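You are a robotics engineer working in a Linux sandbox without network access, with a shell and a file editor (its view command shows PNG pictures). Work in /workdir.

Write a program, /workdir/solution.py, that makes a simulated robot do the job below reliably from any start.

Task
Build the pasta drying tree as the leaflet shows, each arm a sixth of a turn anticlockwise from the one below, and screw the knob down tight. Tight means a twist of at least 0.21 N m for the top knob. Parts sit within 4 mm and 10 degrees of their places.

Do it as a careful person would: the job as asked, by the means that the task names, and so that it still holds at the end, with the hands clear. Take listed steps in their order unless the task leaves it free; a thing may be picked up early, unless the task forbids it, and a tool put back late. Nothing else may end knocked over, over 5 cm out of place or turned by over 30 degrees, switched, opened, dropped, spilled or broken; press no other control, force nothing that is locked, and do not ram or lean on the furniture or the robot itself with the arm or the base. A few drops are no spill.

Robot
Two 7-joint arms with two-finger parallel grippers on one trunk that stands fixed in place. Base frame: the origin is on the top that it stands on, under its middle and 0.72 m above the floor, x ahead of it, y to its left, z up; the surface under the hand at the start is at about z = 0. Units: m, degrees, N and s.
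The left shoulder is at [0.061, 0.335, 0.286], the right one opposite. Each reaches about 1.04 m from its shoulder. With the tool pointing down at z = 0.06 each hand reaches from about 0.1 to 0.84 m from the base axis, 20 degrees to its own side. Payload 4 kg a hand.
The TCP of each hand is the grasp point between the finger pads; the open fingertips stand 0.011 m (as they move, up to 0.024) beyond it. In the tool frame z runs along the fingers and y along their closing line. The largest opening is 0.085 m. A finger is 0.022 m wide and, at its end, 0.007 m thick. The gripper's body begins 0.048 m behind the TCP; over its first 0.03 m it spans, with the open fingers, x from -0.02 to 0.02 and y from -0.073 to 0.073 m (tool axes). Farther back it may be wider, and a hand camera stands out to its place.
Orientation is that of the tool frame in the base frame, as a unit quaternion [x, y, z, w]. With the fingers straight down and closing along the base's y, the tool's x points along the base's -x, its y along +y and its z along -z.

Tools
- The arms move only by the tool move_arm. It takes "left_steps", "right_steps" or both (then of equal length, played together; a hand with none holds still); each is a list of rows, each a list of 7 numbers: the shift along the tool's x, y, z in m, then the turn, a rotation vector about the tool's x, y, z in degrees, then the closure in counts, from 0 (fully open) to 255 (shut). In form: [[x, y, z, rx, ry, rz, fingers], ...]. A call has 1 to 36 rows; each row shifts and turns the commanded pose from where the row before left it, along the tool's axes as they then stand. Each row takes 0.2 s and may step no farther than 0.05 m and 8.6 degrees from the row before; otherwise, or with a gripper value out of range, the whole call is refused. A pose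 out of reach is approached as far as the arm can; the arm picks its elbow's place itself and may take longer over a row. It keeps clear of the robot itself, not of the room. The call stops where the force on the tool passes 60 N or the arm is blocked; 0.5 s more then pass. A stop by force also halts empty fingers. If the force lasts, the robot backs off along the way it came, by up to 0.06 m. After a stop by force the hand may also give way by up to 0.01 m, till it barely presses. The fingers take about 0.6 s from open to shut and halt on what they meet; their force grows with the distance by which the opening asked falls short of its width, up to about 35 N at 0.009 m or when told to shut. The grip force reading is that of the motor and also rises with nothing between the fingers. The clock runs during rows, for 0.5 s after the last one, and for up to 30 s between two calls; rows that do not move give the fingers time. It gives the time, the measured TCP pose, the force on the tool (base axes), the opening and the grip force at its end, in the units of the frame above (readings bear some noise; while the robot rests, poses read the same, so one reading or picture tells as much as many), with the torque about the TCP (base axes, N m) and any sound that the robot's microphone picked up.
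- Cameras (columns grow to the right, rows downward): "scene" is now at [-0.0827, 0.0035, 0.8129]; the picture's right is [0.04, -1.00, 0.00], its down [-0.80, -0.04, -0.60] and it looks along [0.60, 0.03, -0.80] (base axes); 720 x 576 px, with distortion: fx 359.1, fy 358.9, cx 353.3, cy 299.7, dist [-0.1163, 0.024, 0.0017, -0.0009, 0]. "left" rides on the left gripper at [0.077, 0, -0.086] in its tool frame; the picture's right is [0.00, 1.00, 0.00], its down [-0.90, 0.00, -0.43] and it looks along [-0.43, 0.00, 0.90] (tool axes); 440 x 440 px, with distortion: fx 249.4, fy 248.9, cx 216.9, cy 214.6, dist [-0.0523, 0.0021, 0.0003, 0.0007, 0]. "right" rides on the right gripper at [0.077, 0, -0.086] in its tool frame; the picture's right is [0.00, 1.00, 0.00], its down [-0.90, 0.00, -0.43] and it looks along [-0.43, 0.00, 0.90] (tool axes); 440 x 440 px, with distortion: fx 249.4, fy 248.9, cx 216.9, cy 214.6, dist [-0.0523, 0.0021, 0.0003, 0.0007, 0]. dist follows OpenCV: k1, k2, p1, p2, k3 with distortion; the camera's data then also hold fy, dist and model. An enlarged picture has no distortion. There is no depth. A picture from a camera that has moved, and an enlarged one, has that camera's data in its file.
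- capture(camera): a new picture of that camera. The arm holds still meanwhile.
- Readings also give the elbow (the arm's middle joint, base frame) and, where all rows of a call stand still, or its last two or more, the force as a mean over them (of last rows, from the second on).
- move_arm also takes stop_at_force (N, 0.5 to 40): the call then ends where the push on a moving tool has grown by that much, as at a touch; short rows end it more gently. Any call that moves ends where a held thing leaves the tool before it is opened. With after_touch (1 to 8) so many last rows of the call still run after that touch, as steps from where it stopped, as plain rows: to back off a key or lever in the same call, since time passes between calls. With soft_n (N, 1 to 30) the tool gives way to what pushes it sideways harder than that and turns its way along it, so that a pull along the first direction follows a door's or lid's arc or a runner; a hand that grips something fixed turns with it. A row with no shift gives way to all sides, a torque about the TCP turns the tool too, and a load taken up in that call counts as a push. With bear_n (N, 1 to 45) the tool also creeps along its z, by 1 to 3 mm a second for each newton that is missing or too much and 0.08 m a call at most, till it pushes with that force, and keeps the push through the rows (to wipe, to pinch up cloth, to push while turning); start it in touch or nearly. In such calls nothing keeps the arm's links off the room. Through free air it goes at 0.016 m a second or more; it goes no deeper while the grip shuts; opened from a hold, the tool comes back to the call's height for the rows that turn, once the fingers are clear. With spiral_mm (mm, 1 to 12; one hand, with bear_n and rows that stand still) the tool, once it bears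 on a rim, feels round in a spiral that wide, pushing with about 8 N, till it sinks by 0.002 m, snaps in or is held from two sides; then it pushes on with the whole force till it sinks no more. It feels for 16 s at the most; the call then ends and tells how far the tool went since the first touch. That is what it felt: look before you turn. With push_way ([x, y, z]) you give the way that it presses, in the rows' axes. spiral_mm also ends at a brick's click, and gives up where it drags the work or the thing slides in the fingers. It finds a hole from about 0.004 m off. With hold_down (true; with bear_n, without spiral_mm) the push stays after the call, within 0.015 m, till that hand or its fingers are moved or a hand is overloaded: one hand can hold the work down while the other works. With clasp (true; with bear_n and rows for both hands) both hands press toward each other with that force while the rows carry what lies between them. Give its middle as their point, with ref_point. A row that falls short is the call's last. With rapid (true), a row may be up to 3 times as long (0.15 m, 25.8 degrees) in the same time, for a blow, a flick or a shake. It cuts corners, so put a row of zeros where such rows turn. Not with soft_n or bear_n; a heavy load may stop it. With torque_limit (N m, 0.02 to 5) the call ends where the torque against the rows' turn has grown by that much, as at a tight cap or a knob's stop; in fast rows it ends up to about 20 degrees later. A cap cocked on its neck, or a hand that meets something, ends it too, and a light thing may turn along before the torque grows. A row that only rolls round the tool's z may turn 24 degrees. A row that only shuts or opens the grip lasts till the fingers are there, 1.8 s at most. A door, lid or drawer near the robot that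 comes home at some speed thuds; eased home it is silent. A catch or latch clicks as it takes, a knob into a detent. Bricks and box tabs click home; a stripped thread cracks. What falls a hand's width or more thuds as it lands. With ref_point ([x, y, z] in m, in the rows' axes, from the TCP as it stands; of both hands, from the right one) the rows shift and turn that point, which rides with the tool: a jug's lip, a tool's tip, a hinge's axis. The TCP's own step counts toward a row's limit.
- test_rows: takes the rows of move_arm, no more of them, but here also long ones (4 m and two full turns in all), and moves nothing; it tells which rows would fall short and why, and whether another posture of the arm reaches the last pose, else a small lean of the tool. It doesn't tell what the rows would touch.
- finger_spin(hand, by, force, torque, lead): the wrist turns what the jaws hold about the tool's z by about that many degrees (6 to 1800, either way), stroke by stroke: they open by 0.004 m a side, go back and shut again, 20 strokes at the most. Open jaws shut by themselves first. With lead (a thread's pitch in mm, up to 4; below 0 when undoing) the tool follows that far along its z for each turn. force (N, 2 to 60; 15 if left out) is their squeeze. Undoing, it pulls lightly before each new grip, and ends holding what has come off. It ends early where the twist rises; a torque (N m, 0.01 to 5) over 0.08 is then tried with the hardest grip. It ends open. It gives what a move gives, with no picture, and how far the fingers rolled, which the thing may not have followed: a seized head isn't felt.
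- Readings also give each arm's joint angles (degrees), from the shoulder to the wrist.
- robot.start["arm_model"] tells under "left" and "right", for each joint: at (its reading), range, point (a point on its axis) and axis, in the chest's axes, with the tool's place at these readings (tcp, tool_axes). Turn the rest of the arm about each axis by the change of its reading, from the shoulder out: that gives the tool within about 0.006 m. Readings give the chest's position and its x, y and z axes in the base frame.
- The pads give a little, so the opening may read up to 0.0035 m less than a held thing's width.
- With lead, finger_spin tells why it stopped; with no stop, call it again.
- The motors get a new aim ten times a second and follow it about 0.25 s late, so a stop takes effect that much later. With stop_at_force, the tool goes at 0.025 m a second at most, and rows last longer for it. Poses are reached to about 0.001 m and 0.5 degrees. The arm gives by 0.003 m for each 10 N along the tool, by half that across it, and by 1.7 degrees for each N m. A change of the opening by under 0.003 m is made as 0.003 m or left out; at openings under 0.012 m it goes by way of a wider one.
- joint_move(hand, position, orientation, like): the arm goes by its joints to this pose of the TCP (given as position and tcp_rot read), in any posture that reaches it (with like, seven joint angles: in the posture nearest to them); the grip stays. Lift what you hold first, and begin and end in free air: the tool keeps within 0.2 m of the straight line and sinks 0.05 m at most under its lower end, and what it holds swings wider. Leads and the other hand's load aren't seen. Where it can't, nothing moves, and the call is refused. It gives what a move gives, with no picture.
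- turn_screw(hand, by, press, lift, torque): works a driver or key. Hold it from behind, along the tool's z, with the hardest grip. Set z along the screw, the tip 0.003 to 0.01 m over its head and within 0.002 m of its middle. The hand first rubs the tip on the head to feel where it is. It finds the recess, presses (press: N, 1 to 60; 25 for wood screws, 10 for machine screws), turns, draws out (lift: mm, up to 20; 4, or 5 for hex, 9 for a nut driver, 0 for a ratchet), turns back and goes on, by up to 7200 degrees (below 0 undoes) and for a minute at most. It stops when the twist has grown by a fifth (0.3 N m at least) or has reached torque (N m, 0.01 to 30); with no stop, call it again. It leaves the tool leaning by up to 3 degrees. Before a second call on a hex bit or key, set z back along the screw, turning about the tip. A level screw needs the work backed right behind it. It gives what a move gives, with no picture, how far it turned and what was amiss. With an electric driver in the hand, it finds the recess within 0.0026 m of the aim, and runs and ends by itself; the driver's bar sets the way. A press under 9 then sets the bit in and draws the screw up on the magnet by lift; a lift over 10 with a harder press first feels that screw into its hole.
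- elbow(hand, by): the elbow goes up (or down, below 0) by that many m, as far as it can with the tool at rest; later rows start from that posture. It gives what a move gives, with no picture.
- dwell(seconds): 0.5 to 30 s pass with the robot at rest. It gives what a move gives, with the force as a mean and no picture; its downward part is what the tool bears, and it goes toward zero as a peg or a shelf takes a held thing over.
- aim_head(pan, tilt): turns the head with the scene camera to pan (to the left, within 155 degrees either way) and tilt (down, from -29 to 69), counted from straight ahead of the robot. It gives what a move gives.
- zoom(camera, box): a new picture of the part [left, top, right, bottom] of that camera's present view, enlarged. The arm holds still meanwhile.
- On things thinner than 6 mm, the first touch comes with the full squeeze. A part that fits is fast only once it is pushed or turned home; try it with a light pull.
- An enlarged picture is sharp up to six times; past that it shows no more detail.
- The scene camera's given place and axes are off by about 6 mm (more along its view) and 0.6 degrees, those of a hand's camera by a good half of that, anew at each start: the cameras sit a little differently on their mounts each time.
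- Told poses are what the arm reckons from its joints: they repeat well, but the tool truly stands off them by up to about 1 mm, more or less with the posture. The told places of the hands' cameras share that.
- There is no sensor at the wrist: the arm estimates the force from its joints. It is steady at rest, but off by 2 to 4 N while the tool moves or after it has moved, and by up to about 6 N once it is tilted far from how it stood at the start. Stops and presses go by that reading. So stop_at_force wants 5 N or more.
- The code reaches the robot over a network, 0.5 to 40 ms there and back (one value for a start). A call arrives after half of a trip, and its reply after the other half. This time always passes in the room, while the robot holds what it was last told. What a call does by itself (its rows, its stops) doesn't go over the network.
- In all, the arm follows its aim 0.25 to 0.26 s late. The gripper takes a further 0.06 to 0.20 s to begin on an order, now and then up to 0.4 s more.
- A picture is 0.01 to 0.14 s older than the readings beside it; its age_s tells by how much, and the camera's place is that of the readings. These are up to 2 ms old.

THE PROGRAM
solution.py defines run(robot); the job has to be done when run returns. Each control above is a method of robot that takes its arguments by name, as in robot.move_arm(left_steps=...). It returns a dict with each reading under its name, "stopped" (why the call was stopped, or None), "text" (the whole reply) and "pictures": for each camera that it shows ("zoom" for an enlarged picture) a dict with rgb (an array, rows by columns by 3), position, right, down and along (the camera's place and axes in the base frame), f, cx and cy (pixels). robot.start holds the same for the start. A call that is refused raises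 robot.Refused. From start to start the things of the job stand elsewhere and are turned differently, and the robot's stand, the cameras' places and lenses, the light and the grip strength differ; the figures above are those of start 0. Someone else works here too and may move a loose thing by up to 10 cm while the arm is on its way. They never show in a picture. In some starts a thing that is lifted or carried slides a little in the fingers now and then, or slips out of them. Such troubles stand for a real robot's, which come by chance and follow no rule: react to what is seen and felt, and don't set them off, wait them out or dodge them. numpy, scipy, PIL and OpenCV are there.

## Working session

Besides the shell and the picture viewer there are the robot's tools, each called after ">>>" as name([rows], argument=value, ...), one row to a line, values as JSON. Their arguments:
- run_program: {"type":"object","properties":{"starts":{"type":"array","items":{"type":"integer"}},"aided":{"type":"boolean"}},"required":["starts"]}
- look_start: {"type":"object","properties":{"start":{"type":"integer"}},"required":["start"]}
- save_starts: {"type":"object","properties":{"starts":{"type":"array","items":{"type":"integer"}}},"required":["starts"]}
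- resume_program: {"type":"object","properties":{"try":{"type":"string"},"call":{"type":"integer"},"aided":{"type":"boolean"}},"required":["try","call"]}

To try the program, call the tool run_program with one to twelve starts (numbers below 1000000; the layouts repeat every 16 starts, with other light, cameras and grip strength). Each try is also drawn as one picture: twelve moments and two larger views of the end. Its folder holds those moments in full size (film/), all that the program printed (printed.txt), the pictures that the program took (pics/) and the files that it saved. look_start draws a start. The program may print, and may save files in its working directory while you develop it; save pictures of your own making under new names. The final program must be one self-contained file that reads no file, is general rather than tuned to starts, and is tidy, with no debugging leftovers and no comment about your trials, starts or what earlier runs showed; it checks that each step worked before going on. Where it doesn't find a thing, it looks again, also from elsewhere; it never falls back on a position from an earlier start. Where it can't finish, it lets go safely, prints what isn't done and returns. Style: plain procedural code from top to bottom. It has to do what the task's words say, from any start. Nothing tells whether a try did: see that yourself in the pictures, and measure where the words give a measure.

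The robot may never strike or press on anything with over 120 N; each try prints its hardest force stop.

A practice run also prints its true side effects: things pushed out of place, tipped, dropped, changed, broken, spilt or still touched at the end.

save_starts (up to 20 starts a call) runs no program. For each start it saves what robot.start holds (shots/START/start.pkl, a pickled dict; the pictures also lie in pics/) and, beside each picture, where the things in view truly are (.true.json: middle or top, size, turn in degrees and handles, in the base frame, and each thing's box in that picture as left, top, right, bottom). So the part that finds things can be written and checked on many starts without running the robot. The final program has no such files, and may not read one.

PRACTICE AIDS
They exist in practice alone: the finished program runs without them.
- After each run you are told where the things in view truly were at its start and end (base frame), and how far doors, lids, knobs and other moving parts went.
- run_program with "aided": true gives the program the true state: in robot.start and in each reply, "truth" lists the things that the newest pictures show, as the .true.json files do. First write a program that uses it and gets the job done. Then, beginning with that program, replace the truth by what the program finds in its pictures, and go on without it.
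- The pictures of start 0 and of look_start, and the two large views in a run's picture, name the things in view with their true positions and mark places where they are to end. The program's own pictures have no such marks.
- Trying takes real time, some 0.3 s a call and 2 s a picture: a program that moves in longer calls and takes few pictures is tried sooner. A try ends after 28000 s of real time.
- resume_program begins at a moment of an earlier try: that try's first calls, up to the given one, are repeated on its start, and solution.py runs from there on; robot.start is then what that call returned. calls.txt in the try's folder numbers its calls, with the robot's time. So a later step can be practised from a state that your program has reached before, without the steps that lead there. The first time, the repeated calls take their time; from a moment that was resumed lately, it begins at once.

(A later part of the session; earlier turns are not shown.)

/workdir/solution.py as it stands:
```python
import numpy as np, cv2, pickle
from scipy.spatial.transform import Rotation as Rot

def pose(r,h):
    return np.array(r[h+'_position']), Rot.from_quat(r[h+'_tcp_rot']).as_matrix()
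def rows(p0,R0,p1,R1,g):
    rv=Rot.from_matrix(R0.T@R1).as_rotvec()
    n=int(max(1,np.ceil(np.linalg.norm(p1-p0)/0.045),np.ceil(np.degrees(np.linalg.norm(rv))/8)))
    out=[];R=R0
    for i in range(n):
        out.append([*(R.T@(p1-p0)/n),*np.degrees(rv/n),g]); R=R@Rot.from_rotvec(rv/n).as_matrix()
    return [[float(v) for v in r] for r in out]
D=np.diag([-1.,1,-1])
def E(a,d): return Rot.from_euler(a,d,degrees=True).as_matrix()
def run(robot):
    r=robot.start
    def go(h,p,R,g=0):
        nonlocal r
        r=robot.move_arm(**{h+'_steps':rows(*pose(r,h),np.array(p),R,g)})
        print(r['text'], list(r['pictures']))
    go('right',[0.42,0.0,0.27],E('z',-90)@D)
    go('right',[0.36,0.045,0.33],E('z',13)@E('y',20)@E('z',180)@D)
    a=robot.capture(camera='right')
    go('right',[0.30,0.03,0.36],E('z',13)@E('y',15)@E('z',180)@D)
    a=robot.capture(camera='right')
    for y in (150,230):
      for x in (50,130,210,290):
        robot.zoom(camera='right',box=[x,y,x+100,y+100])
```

```bash
cd /workdir; python3 - <<'EOF'
import pickle,numpy as np
from scipy.spatial.transform import Rotation as Rot
np.set_printoptions(precision=4,suppress=True)
for i in (0,5):
  s=pickle.load(open(f'shots/{i}/start.pkl','rb'))
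  for h in ('left','right'):
    m=s['arm_model'][h]; T=np.eye(4); P=[];A=[]
    for a,p,ax in zip(m['at'],m['point'],m['axis']):
        p=np.array(p);ax=np.array(ax)/np.linalg.norm(ax)
        P.append(T[:3,:3]@p+T[:3,3]);A.append(T[:3,:3]@ax)
        R=Rot.from_rotvec(ax*np.radians(-a)).as_matrix(); S=np.eye(4);S[:3,:3]=R;S[:3,3]=p-R@p;T=T@S
    print(h);print(np.hstack([P,A]));print(T[:3,:3]@m['tcp']+T[:3,3]);print(T[:3,:3]@np.array(m['tool_axes']).T)
EOF
pip list 2>/dev/null | head -40
```

```text
left
[[ 0.06    0.33   -0.1283  0.      0.     -1.    ]
 [ 0.06    0.3354  0.      0.0001  1.      0.    ]
 [ 0.0599  0.3418  0.2104 -0.0001  0.      1.    ]
 [ 0.0599  0.3353  0.4208  0.0001  1.      0.    ]
 [ 0.0599  0.329   0.6292 -0.0001  0.      1.    ]
 [ 0.0599  0.3288  0.7351  0.0001  1.      0.    ]
 [ 0.0598  0.3286  0.9025 -0.0002 -0.0001  1.    ]]
[0.0598 0.3286 1.0446]
[[-1.     -0.0001 -0.0002]
 [ 0.0001 -1.     -0.0001]
 [-0.0002 -0.0001  1.    ]]
right
[[ 0.06   -0.33   -0.1283  0.      0.      1.    ]
 [ 0.06   -0.3353 -0.     -0.      1.      0.    ]
 [ 0.06   -0.3418  0.2105 -0.      0.     -1.    ]
 [ 0.06   -0.3354  0.4208  0.      1.     -0.    ]
 [ 0.06   -0.329   0.6292 -0.      0.     -1.    ]
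 [ 0.06   -0.3288  0.7352 -0.      1.     -0.    ]
 [ 0.06   -0.3286  0.9026 -0.0002 -0.0001 -1.    ]]
[ 0.06   -0.3286  1.0447]
[[-1.     -0.      0.0002]
 [ 0.     -1.      0.0001]
 [ 0.0002  0.0001  1.    ]]
left
[[ 0.06    0.33   -0.1283  0.      0.     -1.    ]
 [ 0.06    0.3353  0.     -0.0001  1.      0.    ]
 [ 0.0599  0.3418  0.2104  0.      0.      1.    ]
 [ 0.06    0.3354  0.4209 -0.0001  1.      0.0001]
 [ 0.0601  0.3291  0.6293 -0.     -0.      1.    ]
 [ 0.06    0.3289  0.7352 -0.0001  1.     -0.    ]
 [ 0.0601  0.3287  0.9026 -0.0001  0.      1.    ]]
[0.0601 0.3287 1.0447]
[[-1.      0.0002 -0.0001]
 [-0.0002 -1.      0.    ]
 [-0.0001  0.      1.    ]]
right
[[ 0.06   -0.33   -0.1283  0.      0.      1.    ]
 [ 0.06   -0.3354  0.     -0.0001  1.      0.    ]
 [ 0.0599 -0.3417  0.2104  0.      0.0001 -1.    ]
 [ 0.06   -0.3354  0.4208 -0.0001  1.      0.    ]
 [ 0.0599 -0.329   0.6292 -0.0001  0.0001 -1.    ]
 [ 0.06   -0.3288  0.7352 -0.0001  1.      0.0001]
 [ 0.06   -0.3287  0.9026 -0.0001  0.0001 -1.    ]]
[ 0.0601 -0.3288  1.0447]
[[-1.      0.0001  0.0001]
 [-0.0001 -1.     -0.0001]
 [ 0.0001 -0.0001  1.    ]]
```

```bash
cd /workdir; mkdir -p src; cat > src/k0.py <<'EOF'
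import numpy as np, cv2, pickle, time
from scipy.spatial.transform import Rotation as Rot
X,Y,Z=np.eye(3)
def unit(v): 
    v=np.asarray(v,float); return v/np.linalg.norm(v,axis=-1,keepdims=True)
def turn(axis,deg):
    """Rotation matrices about one axis, for any array of angles."""
    a=np.radians(np.asarray(deg,float))[...,None,None]
    K=np.cross(np.eye(3),axis)
    return np.eye(3)+np.sin(a)*K+(1-np.cos(a))*(K@K)
def frame(R=np.eye(3),p=(0,0,0)):
    R=np.asarray(R,float);p=np.asarray(p,float)
    T=np.zeros(np.broadcast_shapes(R.shape[:-2],p.shape[:-1])+(4,4)); T[...,:3,:3]=R;T[...,:3,3]=p;T[...,3,3]=1
    return T
inv=np.linalg.inv
def wrap(a,period=360): return (a+period/2)%period-period/2
ARM={}
def read_arm_models(s):
    chest=frame(np.array(s['chest axes']).T,s['chest position'])
    for h,m in s['arm_model'].items():
        T=chest; P=[];A=[]
        for a,p,ax in zip(m['at'],np.array(m['point']),unit(m['axis'])):
            P.append(T[:3,:3]@p+T[:3,3]);A.append(T[:3,:3]@ax)
            R=turn(ax,-a); T=T@frame(R,p-R@p)
        ARM[h]=dict(point=np.array(P),axis=np.array(A),tool=T@frame(np.array(m['tool_axes']).T,m['tcp']),range=np.array(m['range']))
def forward(h,q):
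    m=ARM[h]; T=frame(); P=[]
    for i in range(7):
        P.append(T[...,:3,:3]@m['point'][i]+T[...,:3,3]+np.zeros(q.shape[:-1]+(3,)))
        R=turn(m['axis'][i],q[...,i]); T=T@frame(R,m['point'][i]-R@m['point'][i])
    return T@m['tool'],np.stack(P,-2)
def zyz(R,flip):
    b=np.degrees(np.arccos(np.clip(R[...,2,2],-1,1)))*flip
    return np.degrees(np.arctan2(flip*R[...,1,2],flip*R[...,0,2])),b,np.degrees(np.arctan2(flip*R[...,2,1],-flip*R[...,2,0]))
def inverse(h,T,swivel,flip=1):
    m=ARM[h]; P=m['point']; S=np.array([*P[0,:2],P[1,2]])
    a,b,c=P[3,2]-P[1,2],P[5,2]-P[3,2],m['tool'][2,3]-P[5,2]
    w=T[...,:3,3]-c*T[...,:3,2]-S
    d=np.linalg.norm(w,axis=-1,keepdims=True); u=w/d
    side=unit(np.cross(Z,u)); up=np.cross(u,side)
    sw=np.radians(np.asarray(swivel,float))[...,None]
    n=up*np.cos(sw)+side*np.sin(sw)
    ca=np.clip((a*a+d*d-b*b)/(2*a*d),-1,1)
    ez=ca*u+np.sqrt(1-ca*ca)*n; ey=np.cross(n,u)
    R3=np.stack([np.cross(ey,ez),ey,ez],-1)
    q4=np.degrees(np.arccos(np.clip((d[...,0]**2-a*a-b*b)/(2*a*b),-1,1)))
    q1,q2,q3=zyz(R3,1)
    q5,q6,q7=zyz(np.swapaxes(R3@turn(Y,q4),-1,-2)@T[...,:3,:3]@m['tool'][:3,:3].T,flip)
    q=np.stack(np.broadcast_arrays(q1,q2,q3,q4,q5,q6,q7),-1)
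    return q*np.round(m['axis'][:,1]+m['axis'][:,2])
def spare(h,q):
    r=ARM[h]['range']; return np.minimum(q-r[:,0],r[:,1]-q)
DOWN=np.diag([-1.,1,-1])
EOF
python3 - <<'EOF'
exec(open('src/k0.py').read())
np.set_printoptions(precision=3,suppress=True)
s=pickle.load(open('shots/5/start.pkl','rb')); read_arm_models(s)
for h in ARM:
    q=np.array(s[h+'_joint angles']); T,P=forward(h,q); print(T[:3,3],s[h+'_position'],q)
    Q=inverse(h,T,np.array([-40,-20,0,20,40])); print(Q); print(forward(h,Q)[0][:,:3,3]-T[:3,3])
EOF
```

```text
[0.463 0.283 0.25 ] [0.4636, 0.2828, 0.2504] [-39.5  35.5 -74.6  96.2  35.2  76.1 138.6]
[[  54.571   33.369   75.746   97.755  -33.337   75.745 -152.208]
 [  41.939   22.078   48.995   97.755  -17.746   68.368 -168.317]
 [   6.609   16.573    0.      97.755    0.01    65.724  173.441]
 [ -28.721   22.078  -48.995   97.755   17.765   68.374  155.2  ]
 [ -41.353   33.369  -75.746   97.755   33.353   75.755  139.094]]
[[ 0.013 -0.004 -0.007]
 [ 0.009 -0.004 -0.004]
 [-0.    -0.001 -0.   ]
 [-0.01  -0.002  0.004]
 [-0.014 -0.001  0.007]]
[ 0.444 -0.12   0.284] [0.4441, -0.1196, 0.2835] [  4.2  22.9 -35.7  86.8  13.7  74.7 138.6]
[[ -14.274   33.566  -72.075   87.745   32.15    82.16   120.558]
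 [  -1.396   23.554  -44.463   87.745   16.882   75.615  135.095]
 [  28.767   18.975   -0.      87.745    0.09    73.285  151.201]
 [  58.93    23.554   44.463   87.745  -16.712   75.568  167.316]
 [  71.808   33.566   72.075   87.745  -32.001   82.072 -178.124]]
[[-0.012 -0.005  0.007]
 [-0.009 -0.002  0.004]
 [-0.001  0.001 -0.   ]
 [ 0.006  0.006 -0.004]
 [ 0.01   0.007 -0.007]]
```

```bash
cd /workdir; cat > src/d0.py <<'EOF'
np.set_printoptions(precision=4,suppress=True,linewidth=200)
S={}
LOG=[]
def note(r):
    if 'left_position' in r: S['r']=r
    if r.get('truth'): S['truth']=r['truth']
    return r
def tool(h):
    r=S['r']; return frame(Rot.from_quat(r[h+'_tcp_rot']).as_matrix(),r[h+'_position'])
def joints(h): return np.array(S['r'][h+'_joint angles'])
def brief(h,tag=''):
    r=S['r']; extra=[l for l in r['text'].split('\n') if not l.startswith(('left_','right_','chest','head','time','left joints','right joints'))]
    print(tag,r['time'],h,r[h+'_position'],'F',r[h+'_force'],'M',r[h+'_torque'],'gap',r[h+'_finger_gap'],r[h+'_grip_force'],r['stopped'],extra)
def best(h,T):
    c=[]
    for flip in (1,-1):
        sw=np.arange(-70,71,10.); Q=inverse(h,T,sw,flip); m=spare(h,Q).min(-1)
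        c+=[(min(mm,20)-abs(s)*0.1-(flip<0)*3,mm,q) for mm,s,q in zip(m,sw,Q)]
    c.sort(key=lambda t:-t[0]); return c[0][2],c[0][1]
def jm(h,T):
    q,m=best(h,T)
    try:
        note(S['robot'].joint_move(hand=h,position=T[:3,3].tolist(),orientation=Rot.from_matrix(T[:3,:3]).as_quat().tolist(),like=q.tolist()))
    except S['robot'].Refused as e: print('refused',e,q,m); return
    print('jm',S['r']['time'],h,q.round(),joints(h),round(m),'err',(tool(h)[:3,3]-T[:3,3])*1000,S['r']['stopped'])
    S['aim'+h]=T
def rows(T0,T1,g,step=0.04):
    R0=T0[:3,:3]; d=T1[:3,3]-T0[:3,3]
    rv=Rot.from_matrix(R0.T@T1[:3,:3]).as_rotvec()
    n=int(max(1,np.ceil(np.linalg.norm(d)/step),np.ceil(np.degrees(np.linalg.norm(rv))/8)))
    out=[];R=R0
    for i in range(n):
        out.append([*(R.T@d/n),*np.degrees(rv/n),g]); R=R@Rot.from_rotvec(rv/n).as_matrix()
    return [[float(v) for v in r] for r in out]
def lin(h,T,g=None,step=0.04,still=0,**kw):
    if g is None: g=S.get('g'+h,0)
    S['g'+h]=g
    note(S['robot'].move_arm(**{h+'_steps':rows(S['aim'+h] if kw.pop('fromaim',0) else tool(h),T,g,step)+[[0]*6+[g]]*still},**kw)); S['aim'+h]=T
    brief(h,'lin'); print('    err',(tool(h)[:3,3]-T[:3,3])*1000,Rot.from_matrix(T[:3,:3].T@tool(h)[:3,:3]).as_rotvec(degrees=True).round(2))
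def grip(h,g):
    S['g'+h]=g; note(S['robot'].move_arm(**{h+'_steps':[[0]*6+[g]]})); brief(h,'grip')
CAM=frame(np.array([[0,1,0],[-0.9026,0,-0.4305],[-0.4305,0,0.9026]]).T,[0.0777,0,-0.086])
def snap(h,pt=None,rad=0.03,tag=''):
    if pt is None: r=S['robot'].capture(camera=h); p=r['pictures'][h]
    else:
        c=(inv(tool(h)@CAM)@[*pt,1])[:3]; u=np.array([216.9,214.6])+249.4*c[:2]/c[2]*(1-0.0523*(c[:2]@c[:2])/c[2]**2)
        w=np.clip(249.4*rad/c[2],37,219); u=np.clip(u,w,440-w)
        r=S['robot'].zoom(camera=h,box=[int(v) for v in (*(u-w),*(u+w))]); p=r['pictures']['zoom']
    note(r); LOG.append(dict(p,tag=tag,hand=h,tools={k:tool(k) for k in ARM},gaps={k:S['r'][k+'_finger_gap'] for k in ARM},truth=r.get('truth')))
def save(): pickle.dump(LOG,open('log.pkl','wb'))
def begin(robot):
    S['robot']=robot; note(robot.start)
    read_arm_models(robot.start if 'arm_model' in robot.start else MODEL)
def tl(az,tilt,top=True):
    """tool pointing towards azimuth az, tilt from vertical; camera on top or underneath"""
    return turn(Z,az)@turn(Y,-tilt)@DOWN@turn(Z,180*top)
def view(pt,R,dist):
    C=R@CAM[:3,:3]; d=C@unit([0,-0.15,1])
    return frame(C,np.array(pt)-dist*d)@inv(CAM)
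def up(T,dz): return frame(p=[0,0,dz])@T
EOF
cat > src/e1.py <<'EOF'
def run(robot):
    begin(robot); t0=time.time()
    jm('right',frame(tl(0,0,False),[0.42,-0.25,0.35]))
    F=[0.594,0.147,0.053]
    for az,t,top,d in [(0,0,False,0.2),(-60,0,False,0.2),(60,0,False,0.2),(180,0,False,0.2),(-30,25,True,0.2),(-90,55,True,0.2),(-45,35,False,0.22)]:
        jm('left',view(F,tl(az,t,top),d)); snap('left',F,0.03,'foot')
        if t in(35,25): snap('left',F,0.1,'footall')
    C=[0.5,0.345,0.022]
    for az,t,top in [(0,25,True),(-90,25,True),(0,0,False),(180,0,False),(-90,0,False)]:
        for name,p in (('near',[0.42,0.345,0.022]),('far',[0.58,0.345,0.022])):
            jm('left',view(p,tl(az,t,top),0.2))
            if name=='near':
                snap('left',[0.44,0.311,0.023],0.025,'coltop'); snap('left',[0.412,0.38,0.022],0.025,'sptop')
            else:
                snap('left',[0.56,0.311,0.023],0.025,'colpeg'); snap('left',[0.585,0.38,0.022],0.025,'sppeg')
    print('real',time.time()-t0)
    for az,t,top in [(0,25,True),(-60,0,False),(0,25,False)]:
        jm('left',view([0.59,0.48,0.02],tl(az,t,top),0.2))
        snap('left',[0.544,0.467,0.015],0.025,'ring'); snap('left',[0.627,0.487,0.027],0.03,'knob')
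    for az,t,top in [(0,25,True),(60,0,False),(0,0,False)]:
        jm('right',view([0.46,-0.19,0.02],tl(az,t,top),0.2))
        snap('right',[0.447,-0.165,0.015],0.025,'hub'); snap('right',[0.47,-0.21,0.015],0.025,'cap')
    # the gripper, seen from the side and from its camera's side
    G=frame(tl(0,0,False),[0.5,0.2,0.15])
    jm('left',G)
    P=[0.5,0.2,0.27]
    jm('right',view(P,tl(90,115,True),0.4)); snap('right',P,0.16,'grip')
    grip('left',170); snap('right',P,0.16,'grip')
    jm('left',frame(tl(90,0,False),G[:3,3])); snap('right',P,0.16,'grip')
    grip('left',0); snap('right',P,0.16,'grip')
    print('real',time.time()-t0); save()
EOF
cat src/k0.py src/d0.py src/e1.py > solution.py
```

```text
(no output)
```

>>> run_program(starts=[0], aided=true)

```text
start 0: the program ran to its end; ended at 204 s after 74 calls; force stops 0; side effects: none; picture: runs/005_start0/film.png
truly, at the start (base frame, m): pasta tree foot middle [0.594, 0.147, 0.027], turned 100.0 degrees; wooden column middle [0.504, 0.311, 0.023], turned 90.0 degrees; hex spindle middle [0.5, 0.38, 0.022], turned 90.0 degrees; drying arm middle [0.599, -0.334, 0.007], turned 1.0 degrees; spacer ring middle [0.623, 0.541, 0.012], turned -74.0 degrees; drying arm middle [0.515, -0.255, 0.015], turned -3.0 degrees; spacer ring middle [0.564, 0.53, 0.015], turned 104.0 degrees; drying arm middle [0.551, -0.214, 0.015], turned 177.0 degrees; spacer ring middle [0.621, 0.424, 0.015], turned 35.0 degrees; drying arm middle [0.52, -0.169, 0.015], turned -3.0 degrees; spacer ring middle [0.374, 0.413, 0.015], turned 180.0 degrees; drying arm middle [0.556, -0.128, 0.015], turned 177.0 degrees; spacer ring middle [0.544, 0.467, 0.015], turned -136.0 degrees; drying arm middle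 [0.525, -0.083, 0.015], turned -3.0 degrees; top knob middle [0.627, 0.487, 0.027], turned 71.0 degrees; pasta tree leaflet middle [0.207, 0.01, 0.133], turned 103.0 degrees
truly, at the end (base frame, m): pasta tree foot middle [0.594, 0.147, 0.027], turned 100.0 degrees; wooden column middle [0.504, 0.311, 0.023], turned 90.0 degrees; hex spindle middle [0.5, 0.38, 0.022], turned 90.0 degrees; drying arm middle [0.599, -0.334, 0.007], turned 1.0 degrees; spacer ring middle [0.623, 0.541, 0.012], turned -74.0 degrees; drying arm middle [0.515, -0.255, 0.015], turned -3.0 degrees; spacer ring middle [0.564, 0.53, 0.015], turned 104.0 degrees; drying arm middle [0.551, -0.214, 0.015], turned 177.0 degrees; spacer ring middle [0.621, 0.424, 0.015], turned 35.0 degrees; drying arm middle [0.52, -0.169, 0.015], turned -3.0 degrees; spacer ring middle [0.374, 0.413, 0.015], turned 180.0 degrees; drying arm middle [0.556, -0.128, 0.015], turned 177.0 degrees; spacer ring middle [0.544, 0.467, 0.015], turned -136.0 degrees; drying arm middle [0.525, -0.083, 0.015], turned -3.0 degrees; top knob middle [0.627, 0.487, 0.027], turned 71.0 degrees; arm board middle [0.536, -0.191, 0.004], turned 87.0 degrees
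-30.5  32.5  -0.7 110.4 -26.4  53.2 138.6] 35 err [-0.2    -0.0194 -0.26  ] None
jm 90.7 left [-22.  47.   0.  79. -25.  66. 125.] [-21.9  46.7   0.3  79.3 -25.7  66.3 125. ] 50 err [ 0.1    -0.1194  0.04  ] None
jm 105.3 left [  28.   29.   41.  114.  -26.   46. -151.] [  28.4   27.7   42.3  115.4  -25.6   46.3 -151.5] 24 err [ 0.569  -0.1     0.4051] None
jm 107.6 left [  21.   47.   42.   82.  -32.   64. -154.] [  20.8   45.2   40.7   82.9  -31.1   63.5 -154.3] 21 err [ 0.369  -0.1    -0.5949] None
jm 116.2 left [ -3.  20.  -0. 121.   0.  39.   3.] [ -4.1  20.   -1.9 121.1   1.3  38.8   1.3] 24 err [ 0.031  -0.4    -0.1949] None
jm 118.2 left [-2. 36.  0. 90.  0. 53.  2.] [-1.5 36.3  0.5 90.4 -0.2 53.4  2.1] 55 err [ 0.431  -0.2     0.1051] None
jm 123.6 left [  1.  22.   0. 118.  -0.  40. -91.] [  1.6  21.7   1.1 118.1  -0.3  40.  -90. ] 27 err [-0.5     0.031  -0.1949] None
jm 125.7 left [  0.  38.   0.  86.  -0.  55. -90.] [  0.   38.5  -0.7  86.2   0.8  55.4 -91.2] 59 err [-0.4    -0.069  -0.6949] None
real 99.46783399581909
jm 134.5 left [-24.  29.   0. 119. -48.  13.  70.] [-24.2  28.7   0.  119.5 -50.5  13.1  71.9] 26 err [0.0194 0.1    0.44  ] None
jm 144.1 left [ -14.   43.    0.   78.   -0.   59. -106.] [ -14.4   42.7   -0.5   78.1    0.1   59.  -106. ] 58 err [ 0.3345 -0.1589 -0.3949] None
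jm 146.9 left [ -22.   30.    0.  112.  -32.   17. -129.] [ -22.1   29.5    0.   112.4  -31.9   17.1 -129.2] 33 err [-0.1203  0.1     0.1008] None
jm 161.4 right [  34.   19.   -0.  140.   93.   14. -124.] [  31.1   19.7   -3.3  140.3   95.5   14.8 -126.6] 5 err [-0.2806  0.     -0.26  ] None
jm 166.9 right [  21.   30.   -0.  103.    0.   47. -141.] [  21.6   30.     1.3  103.3   -0.9   46.8 -140.1] 34 err [ 0.0345 -0.2411 -0.3949] None
jm 182.1 right [  6.  31. -18. 103.  13.  48. 150.] [  4.7  32.1 -20.1 102.3  14.4  48.1 148.2] 25 err [-0.331   0.     -0.2949] None
jm 196.9 left [  4.  31. -18.  98.  12.  53. 153.] [  3.5  31.6 -19.3  97.2  12.5  53.4 152.3] 22 err [-0.5 -0.4 -0.5] None
refused it found no way there; nothing moved [-22.9753  83.7772 -26.3212  95.4093 107.9569 -90.6929 -10.0961] 26.307138399133393
grip 198.3 left [0.4995, 0.1995, 0.1497] F [-0.7, -0.6, -1.2] M [-0.04, -0.1, 0.07] gap 0.028 0.1 None []
jm 203.0 left [16. 30.  0. 98.  0. 53. 74.] [16.5 29.9  0.3 97.5 -0.3 52.7 74. ] 47 err [-0.3 -0.4 -0.3] None
grip 204.5 left [0.4997, 0.1996, 0.1497] F [-0.8, -0.3, -1.3] M [0.02, 0.04, 0.09] gap 0.0848 0.0 None []
real 156.25104212760925
```

```bash
cd /workdir; R=$(ls -d runs/*|tail -1); echo $R; ls $R; cut -c1-220 $R/printed.txt | head -24
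```

```text
runs/005_start0
calls.txt
film
film.png
log.pkl
pics
printed.txt
solution.py
jm 4.0 right [-39.  15. -67.  90.  14.  84. 151.] [-36.4  17.2 -64.8  88.5  15.4  84.2 150.9] 24 err [ 0.6  0.3 -0.1] None
jm 20.2 left [ 12.  45. -14.  68.  10.  68. 155.] [ 10.6  45.2 -15.5  68.1  11.9  68.2 153.6] 20 err [-0.231   0.1    -0.4949] None
jm 35.6 left [  20.   44.    0.   69.   -0.   67. -140.] [  21.1   43.5    2.3   69.6   -1.9   66.9 -138.7] 35 err [ 0.1345  0.1411 -0.4949] None
jm 48.5 left [ 17.  42.   0.  72.   0.  66. 103.] [ 16.4  42.1  -0.8  72.5   0.6  65.3 102.5] 51 err [-0.0655  0.2589 -0.1949] None
jm 55.3 left [ 20.  39.   0.  78.   0.  63. -20.] [ 20.2  39.2   1.4  78.   -1.1  62.7 -18.4] 54 err [0.231  0.2    0.4051] None
jm 59.0 left [ 13.  25.   0. 116. -26.  16.  40.] [ 12.5  25.4  -0.9 116.  -24.4  15.9  38.9] 29 err [-0.1896  0.0903 -0.16  ] None
jm 64.8 left [-17.  57.   0.  82. -54.  74. 140.] [-18.   57.4  -0.6  81.9 -54.   74.  139.7] 35 err [0.     0.4597 0.1404] None
jm 76.3 left [  2.  25.   0. 118. -68.  25. -77.] [  3.1  24.8   0.9 118.4 -68.7  24.7 -76.4] 27 err [-0.1521 -0.4479  0.0376] None
refused it found no way there; nothing moved [  -5.0961   13.0636    0.      153.5505 -169.3734   11.7118  174.2266] -8.550536224097954
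jm 82.0 left [ -3.  25.   0. 127. -18.   3.  21.] [ -2.7  25.1  -0.1 126.5 -14.1   3.7  16.4] 18 err [0.1194 0.     0.44  ] None
jm 88.6 left [-30.  33.   0. 110. -27.  53. 139.] [-30.5  32.5  -0.7 110.4 -26.4  53.2 138.6] 35 err [-0.2    -0.0194 -0.26  ] None
jm 90.7 left [-22.  47.   0.  79. -25.  66. 125.] [-21.9  46.7   0.3  79.3 -25.7  66.3 125. ] 50 err [ 0.1    -0.1194  0.04  ] None
jm 105.3 left [  28.   29.   41.  114.  -26.   46. -151.] [  28.4   27.7   42.3  115.4  -25.6   46.3 -151.5] 24 err [ 0.569  -0.1     0.4051] None
jm 107.6 left [  21.   47.   42.   82.  -32.   64. -154.] [  20.8   45.2   40.7   82.9  -31.1   63.5 -154.3] 21 err [ 0.369  -0.1    -0.5949] None
jm 116.2 left [ -3.  20.  -0. 121.   0.  39.   3.] [ -4.1  20.   -1.9 121.1   1.3  38.8   1.3] 24 err [ 0.031  -0.4    -0.1949] None
jm 118.2 left [-2. 36.  0. 90.  0. 53.  2.] [-1.5 36.3  0.5 90.4 -0.2 53.4  2.1] 55 err [ 0.431  -0.2     0.1051] None
jm 123.6 left [  1.  22.   0. 118.  -0.  40. -91.] [  1.6  21.7   1.1 118.1  -0.3  40.  -90. ] 27 err [-0.5     0.031  -0.1949] None
jm 125.7 left [  0.  38.   0.  86.  -0.  55. -90.] [  0.   38.5  -0.7  86.2   0.8  55.4 -91.2] 59 err [-0.4    -0.069  -0.6949] None
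real 99.46783399581909
jm 134.5 left [-24.  29.   0. 119. -48.  13.  70.] [-24.2  28.7   0.  119.5 -50.5  13.1  71.9] 26 err [0.0194 0.1    0.44  ] None
jm 144.1 left [ -14.   43.    0.   78.   -0.   59. -106.] [ -14.4   42.7   -0.5   78.1    0.1   59.  -106. ] 58 err [ 0.3345 -0.1589 -0.3949] None
jm 146.9 left [ -22.   30.    0.  112.  -32.   17. -129.] [ -22.1   29.5    0.   112.4  -31.9   17.1 -129.2] 33 err [-0.1203  0.1     0.1008] None
jm 161.4 right [  34.   19.   -0.  140.   93.   14. -124.] [  31.1   19.7   -3.3  140.3   95.5   14.8 -126.6] 5 err [-0.2806  0.     -0.26  ] None
jm 166.9 right [  21.   30.   -0.  103.    0.   47. -141.] [  21.6   30.     1.3  103.3   -0.9   46.8 -140.1] 34 err [ 0.0345 -0.2411 -0.3949] None
```

```bash
cd /workdir; cat > lm.py <<'EOF'
import sys,pickle,cv2,numpy as np
def mont(ims,nc,out,scale=1,labels=None):
    ims=[cv2.resize(np.ascontiguousarray(i[:,:,::-1]),None,fx=scale,fy=scale,interpolation=cv2.INTER_AREA) for i in ims]
    h=max(i.shape[0] for i in ims); w=max(i.shape[1] for i in ims); nr=-(-len(ims)//nc)
    M=np.zeros((nr*h,nc*w,3),np.uint8)
    for k,i in enumerate(ims):
        cv2.putText(i,str(labels[k] if labels else k),(4,14),0,0.5,(0,0,255),1)
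        M[k//nc*h:k//nc*h+i.shape[0],k%nc*w:k%nc*w+i.shape[1]]=i
    cv2.imwrite(out,M)
if __name__=='__main__':
    L=pickle.load(open(sys.argv[1]+'/log.pkl','rb')); tags=sys.argv[4:]
    idx=[i for i,l in enumerate(L) if not tags or l['tag'] in tags or str(i) in tags]
    mont([L[i]['rgb'] for i in idx],int(sys.argv[2]),'tmp/a.png',float(sys.argv[3]),[f"{i} {L[i]['tag']}" for i in idx])
EOF
python3 lm.py runs/005_start0 5 0.72 coltop sptop colpeg sppeg; cp tmp/a.png tmp/b.png; python3 lm.py runs/005_start0 5 0.72 foot footall ring knob hub cap
```

```text
(no output)
```

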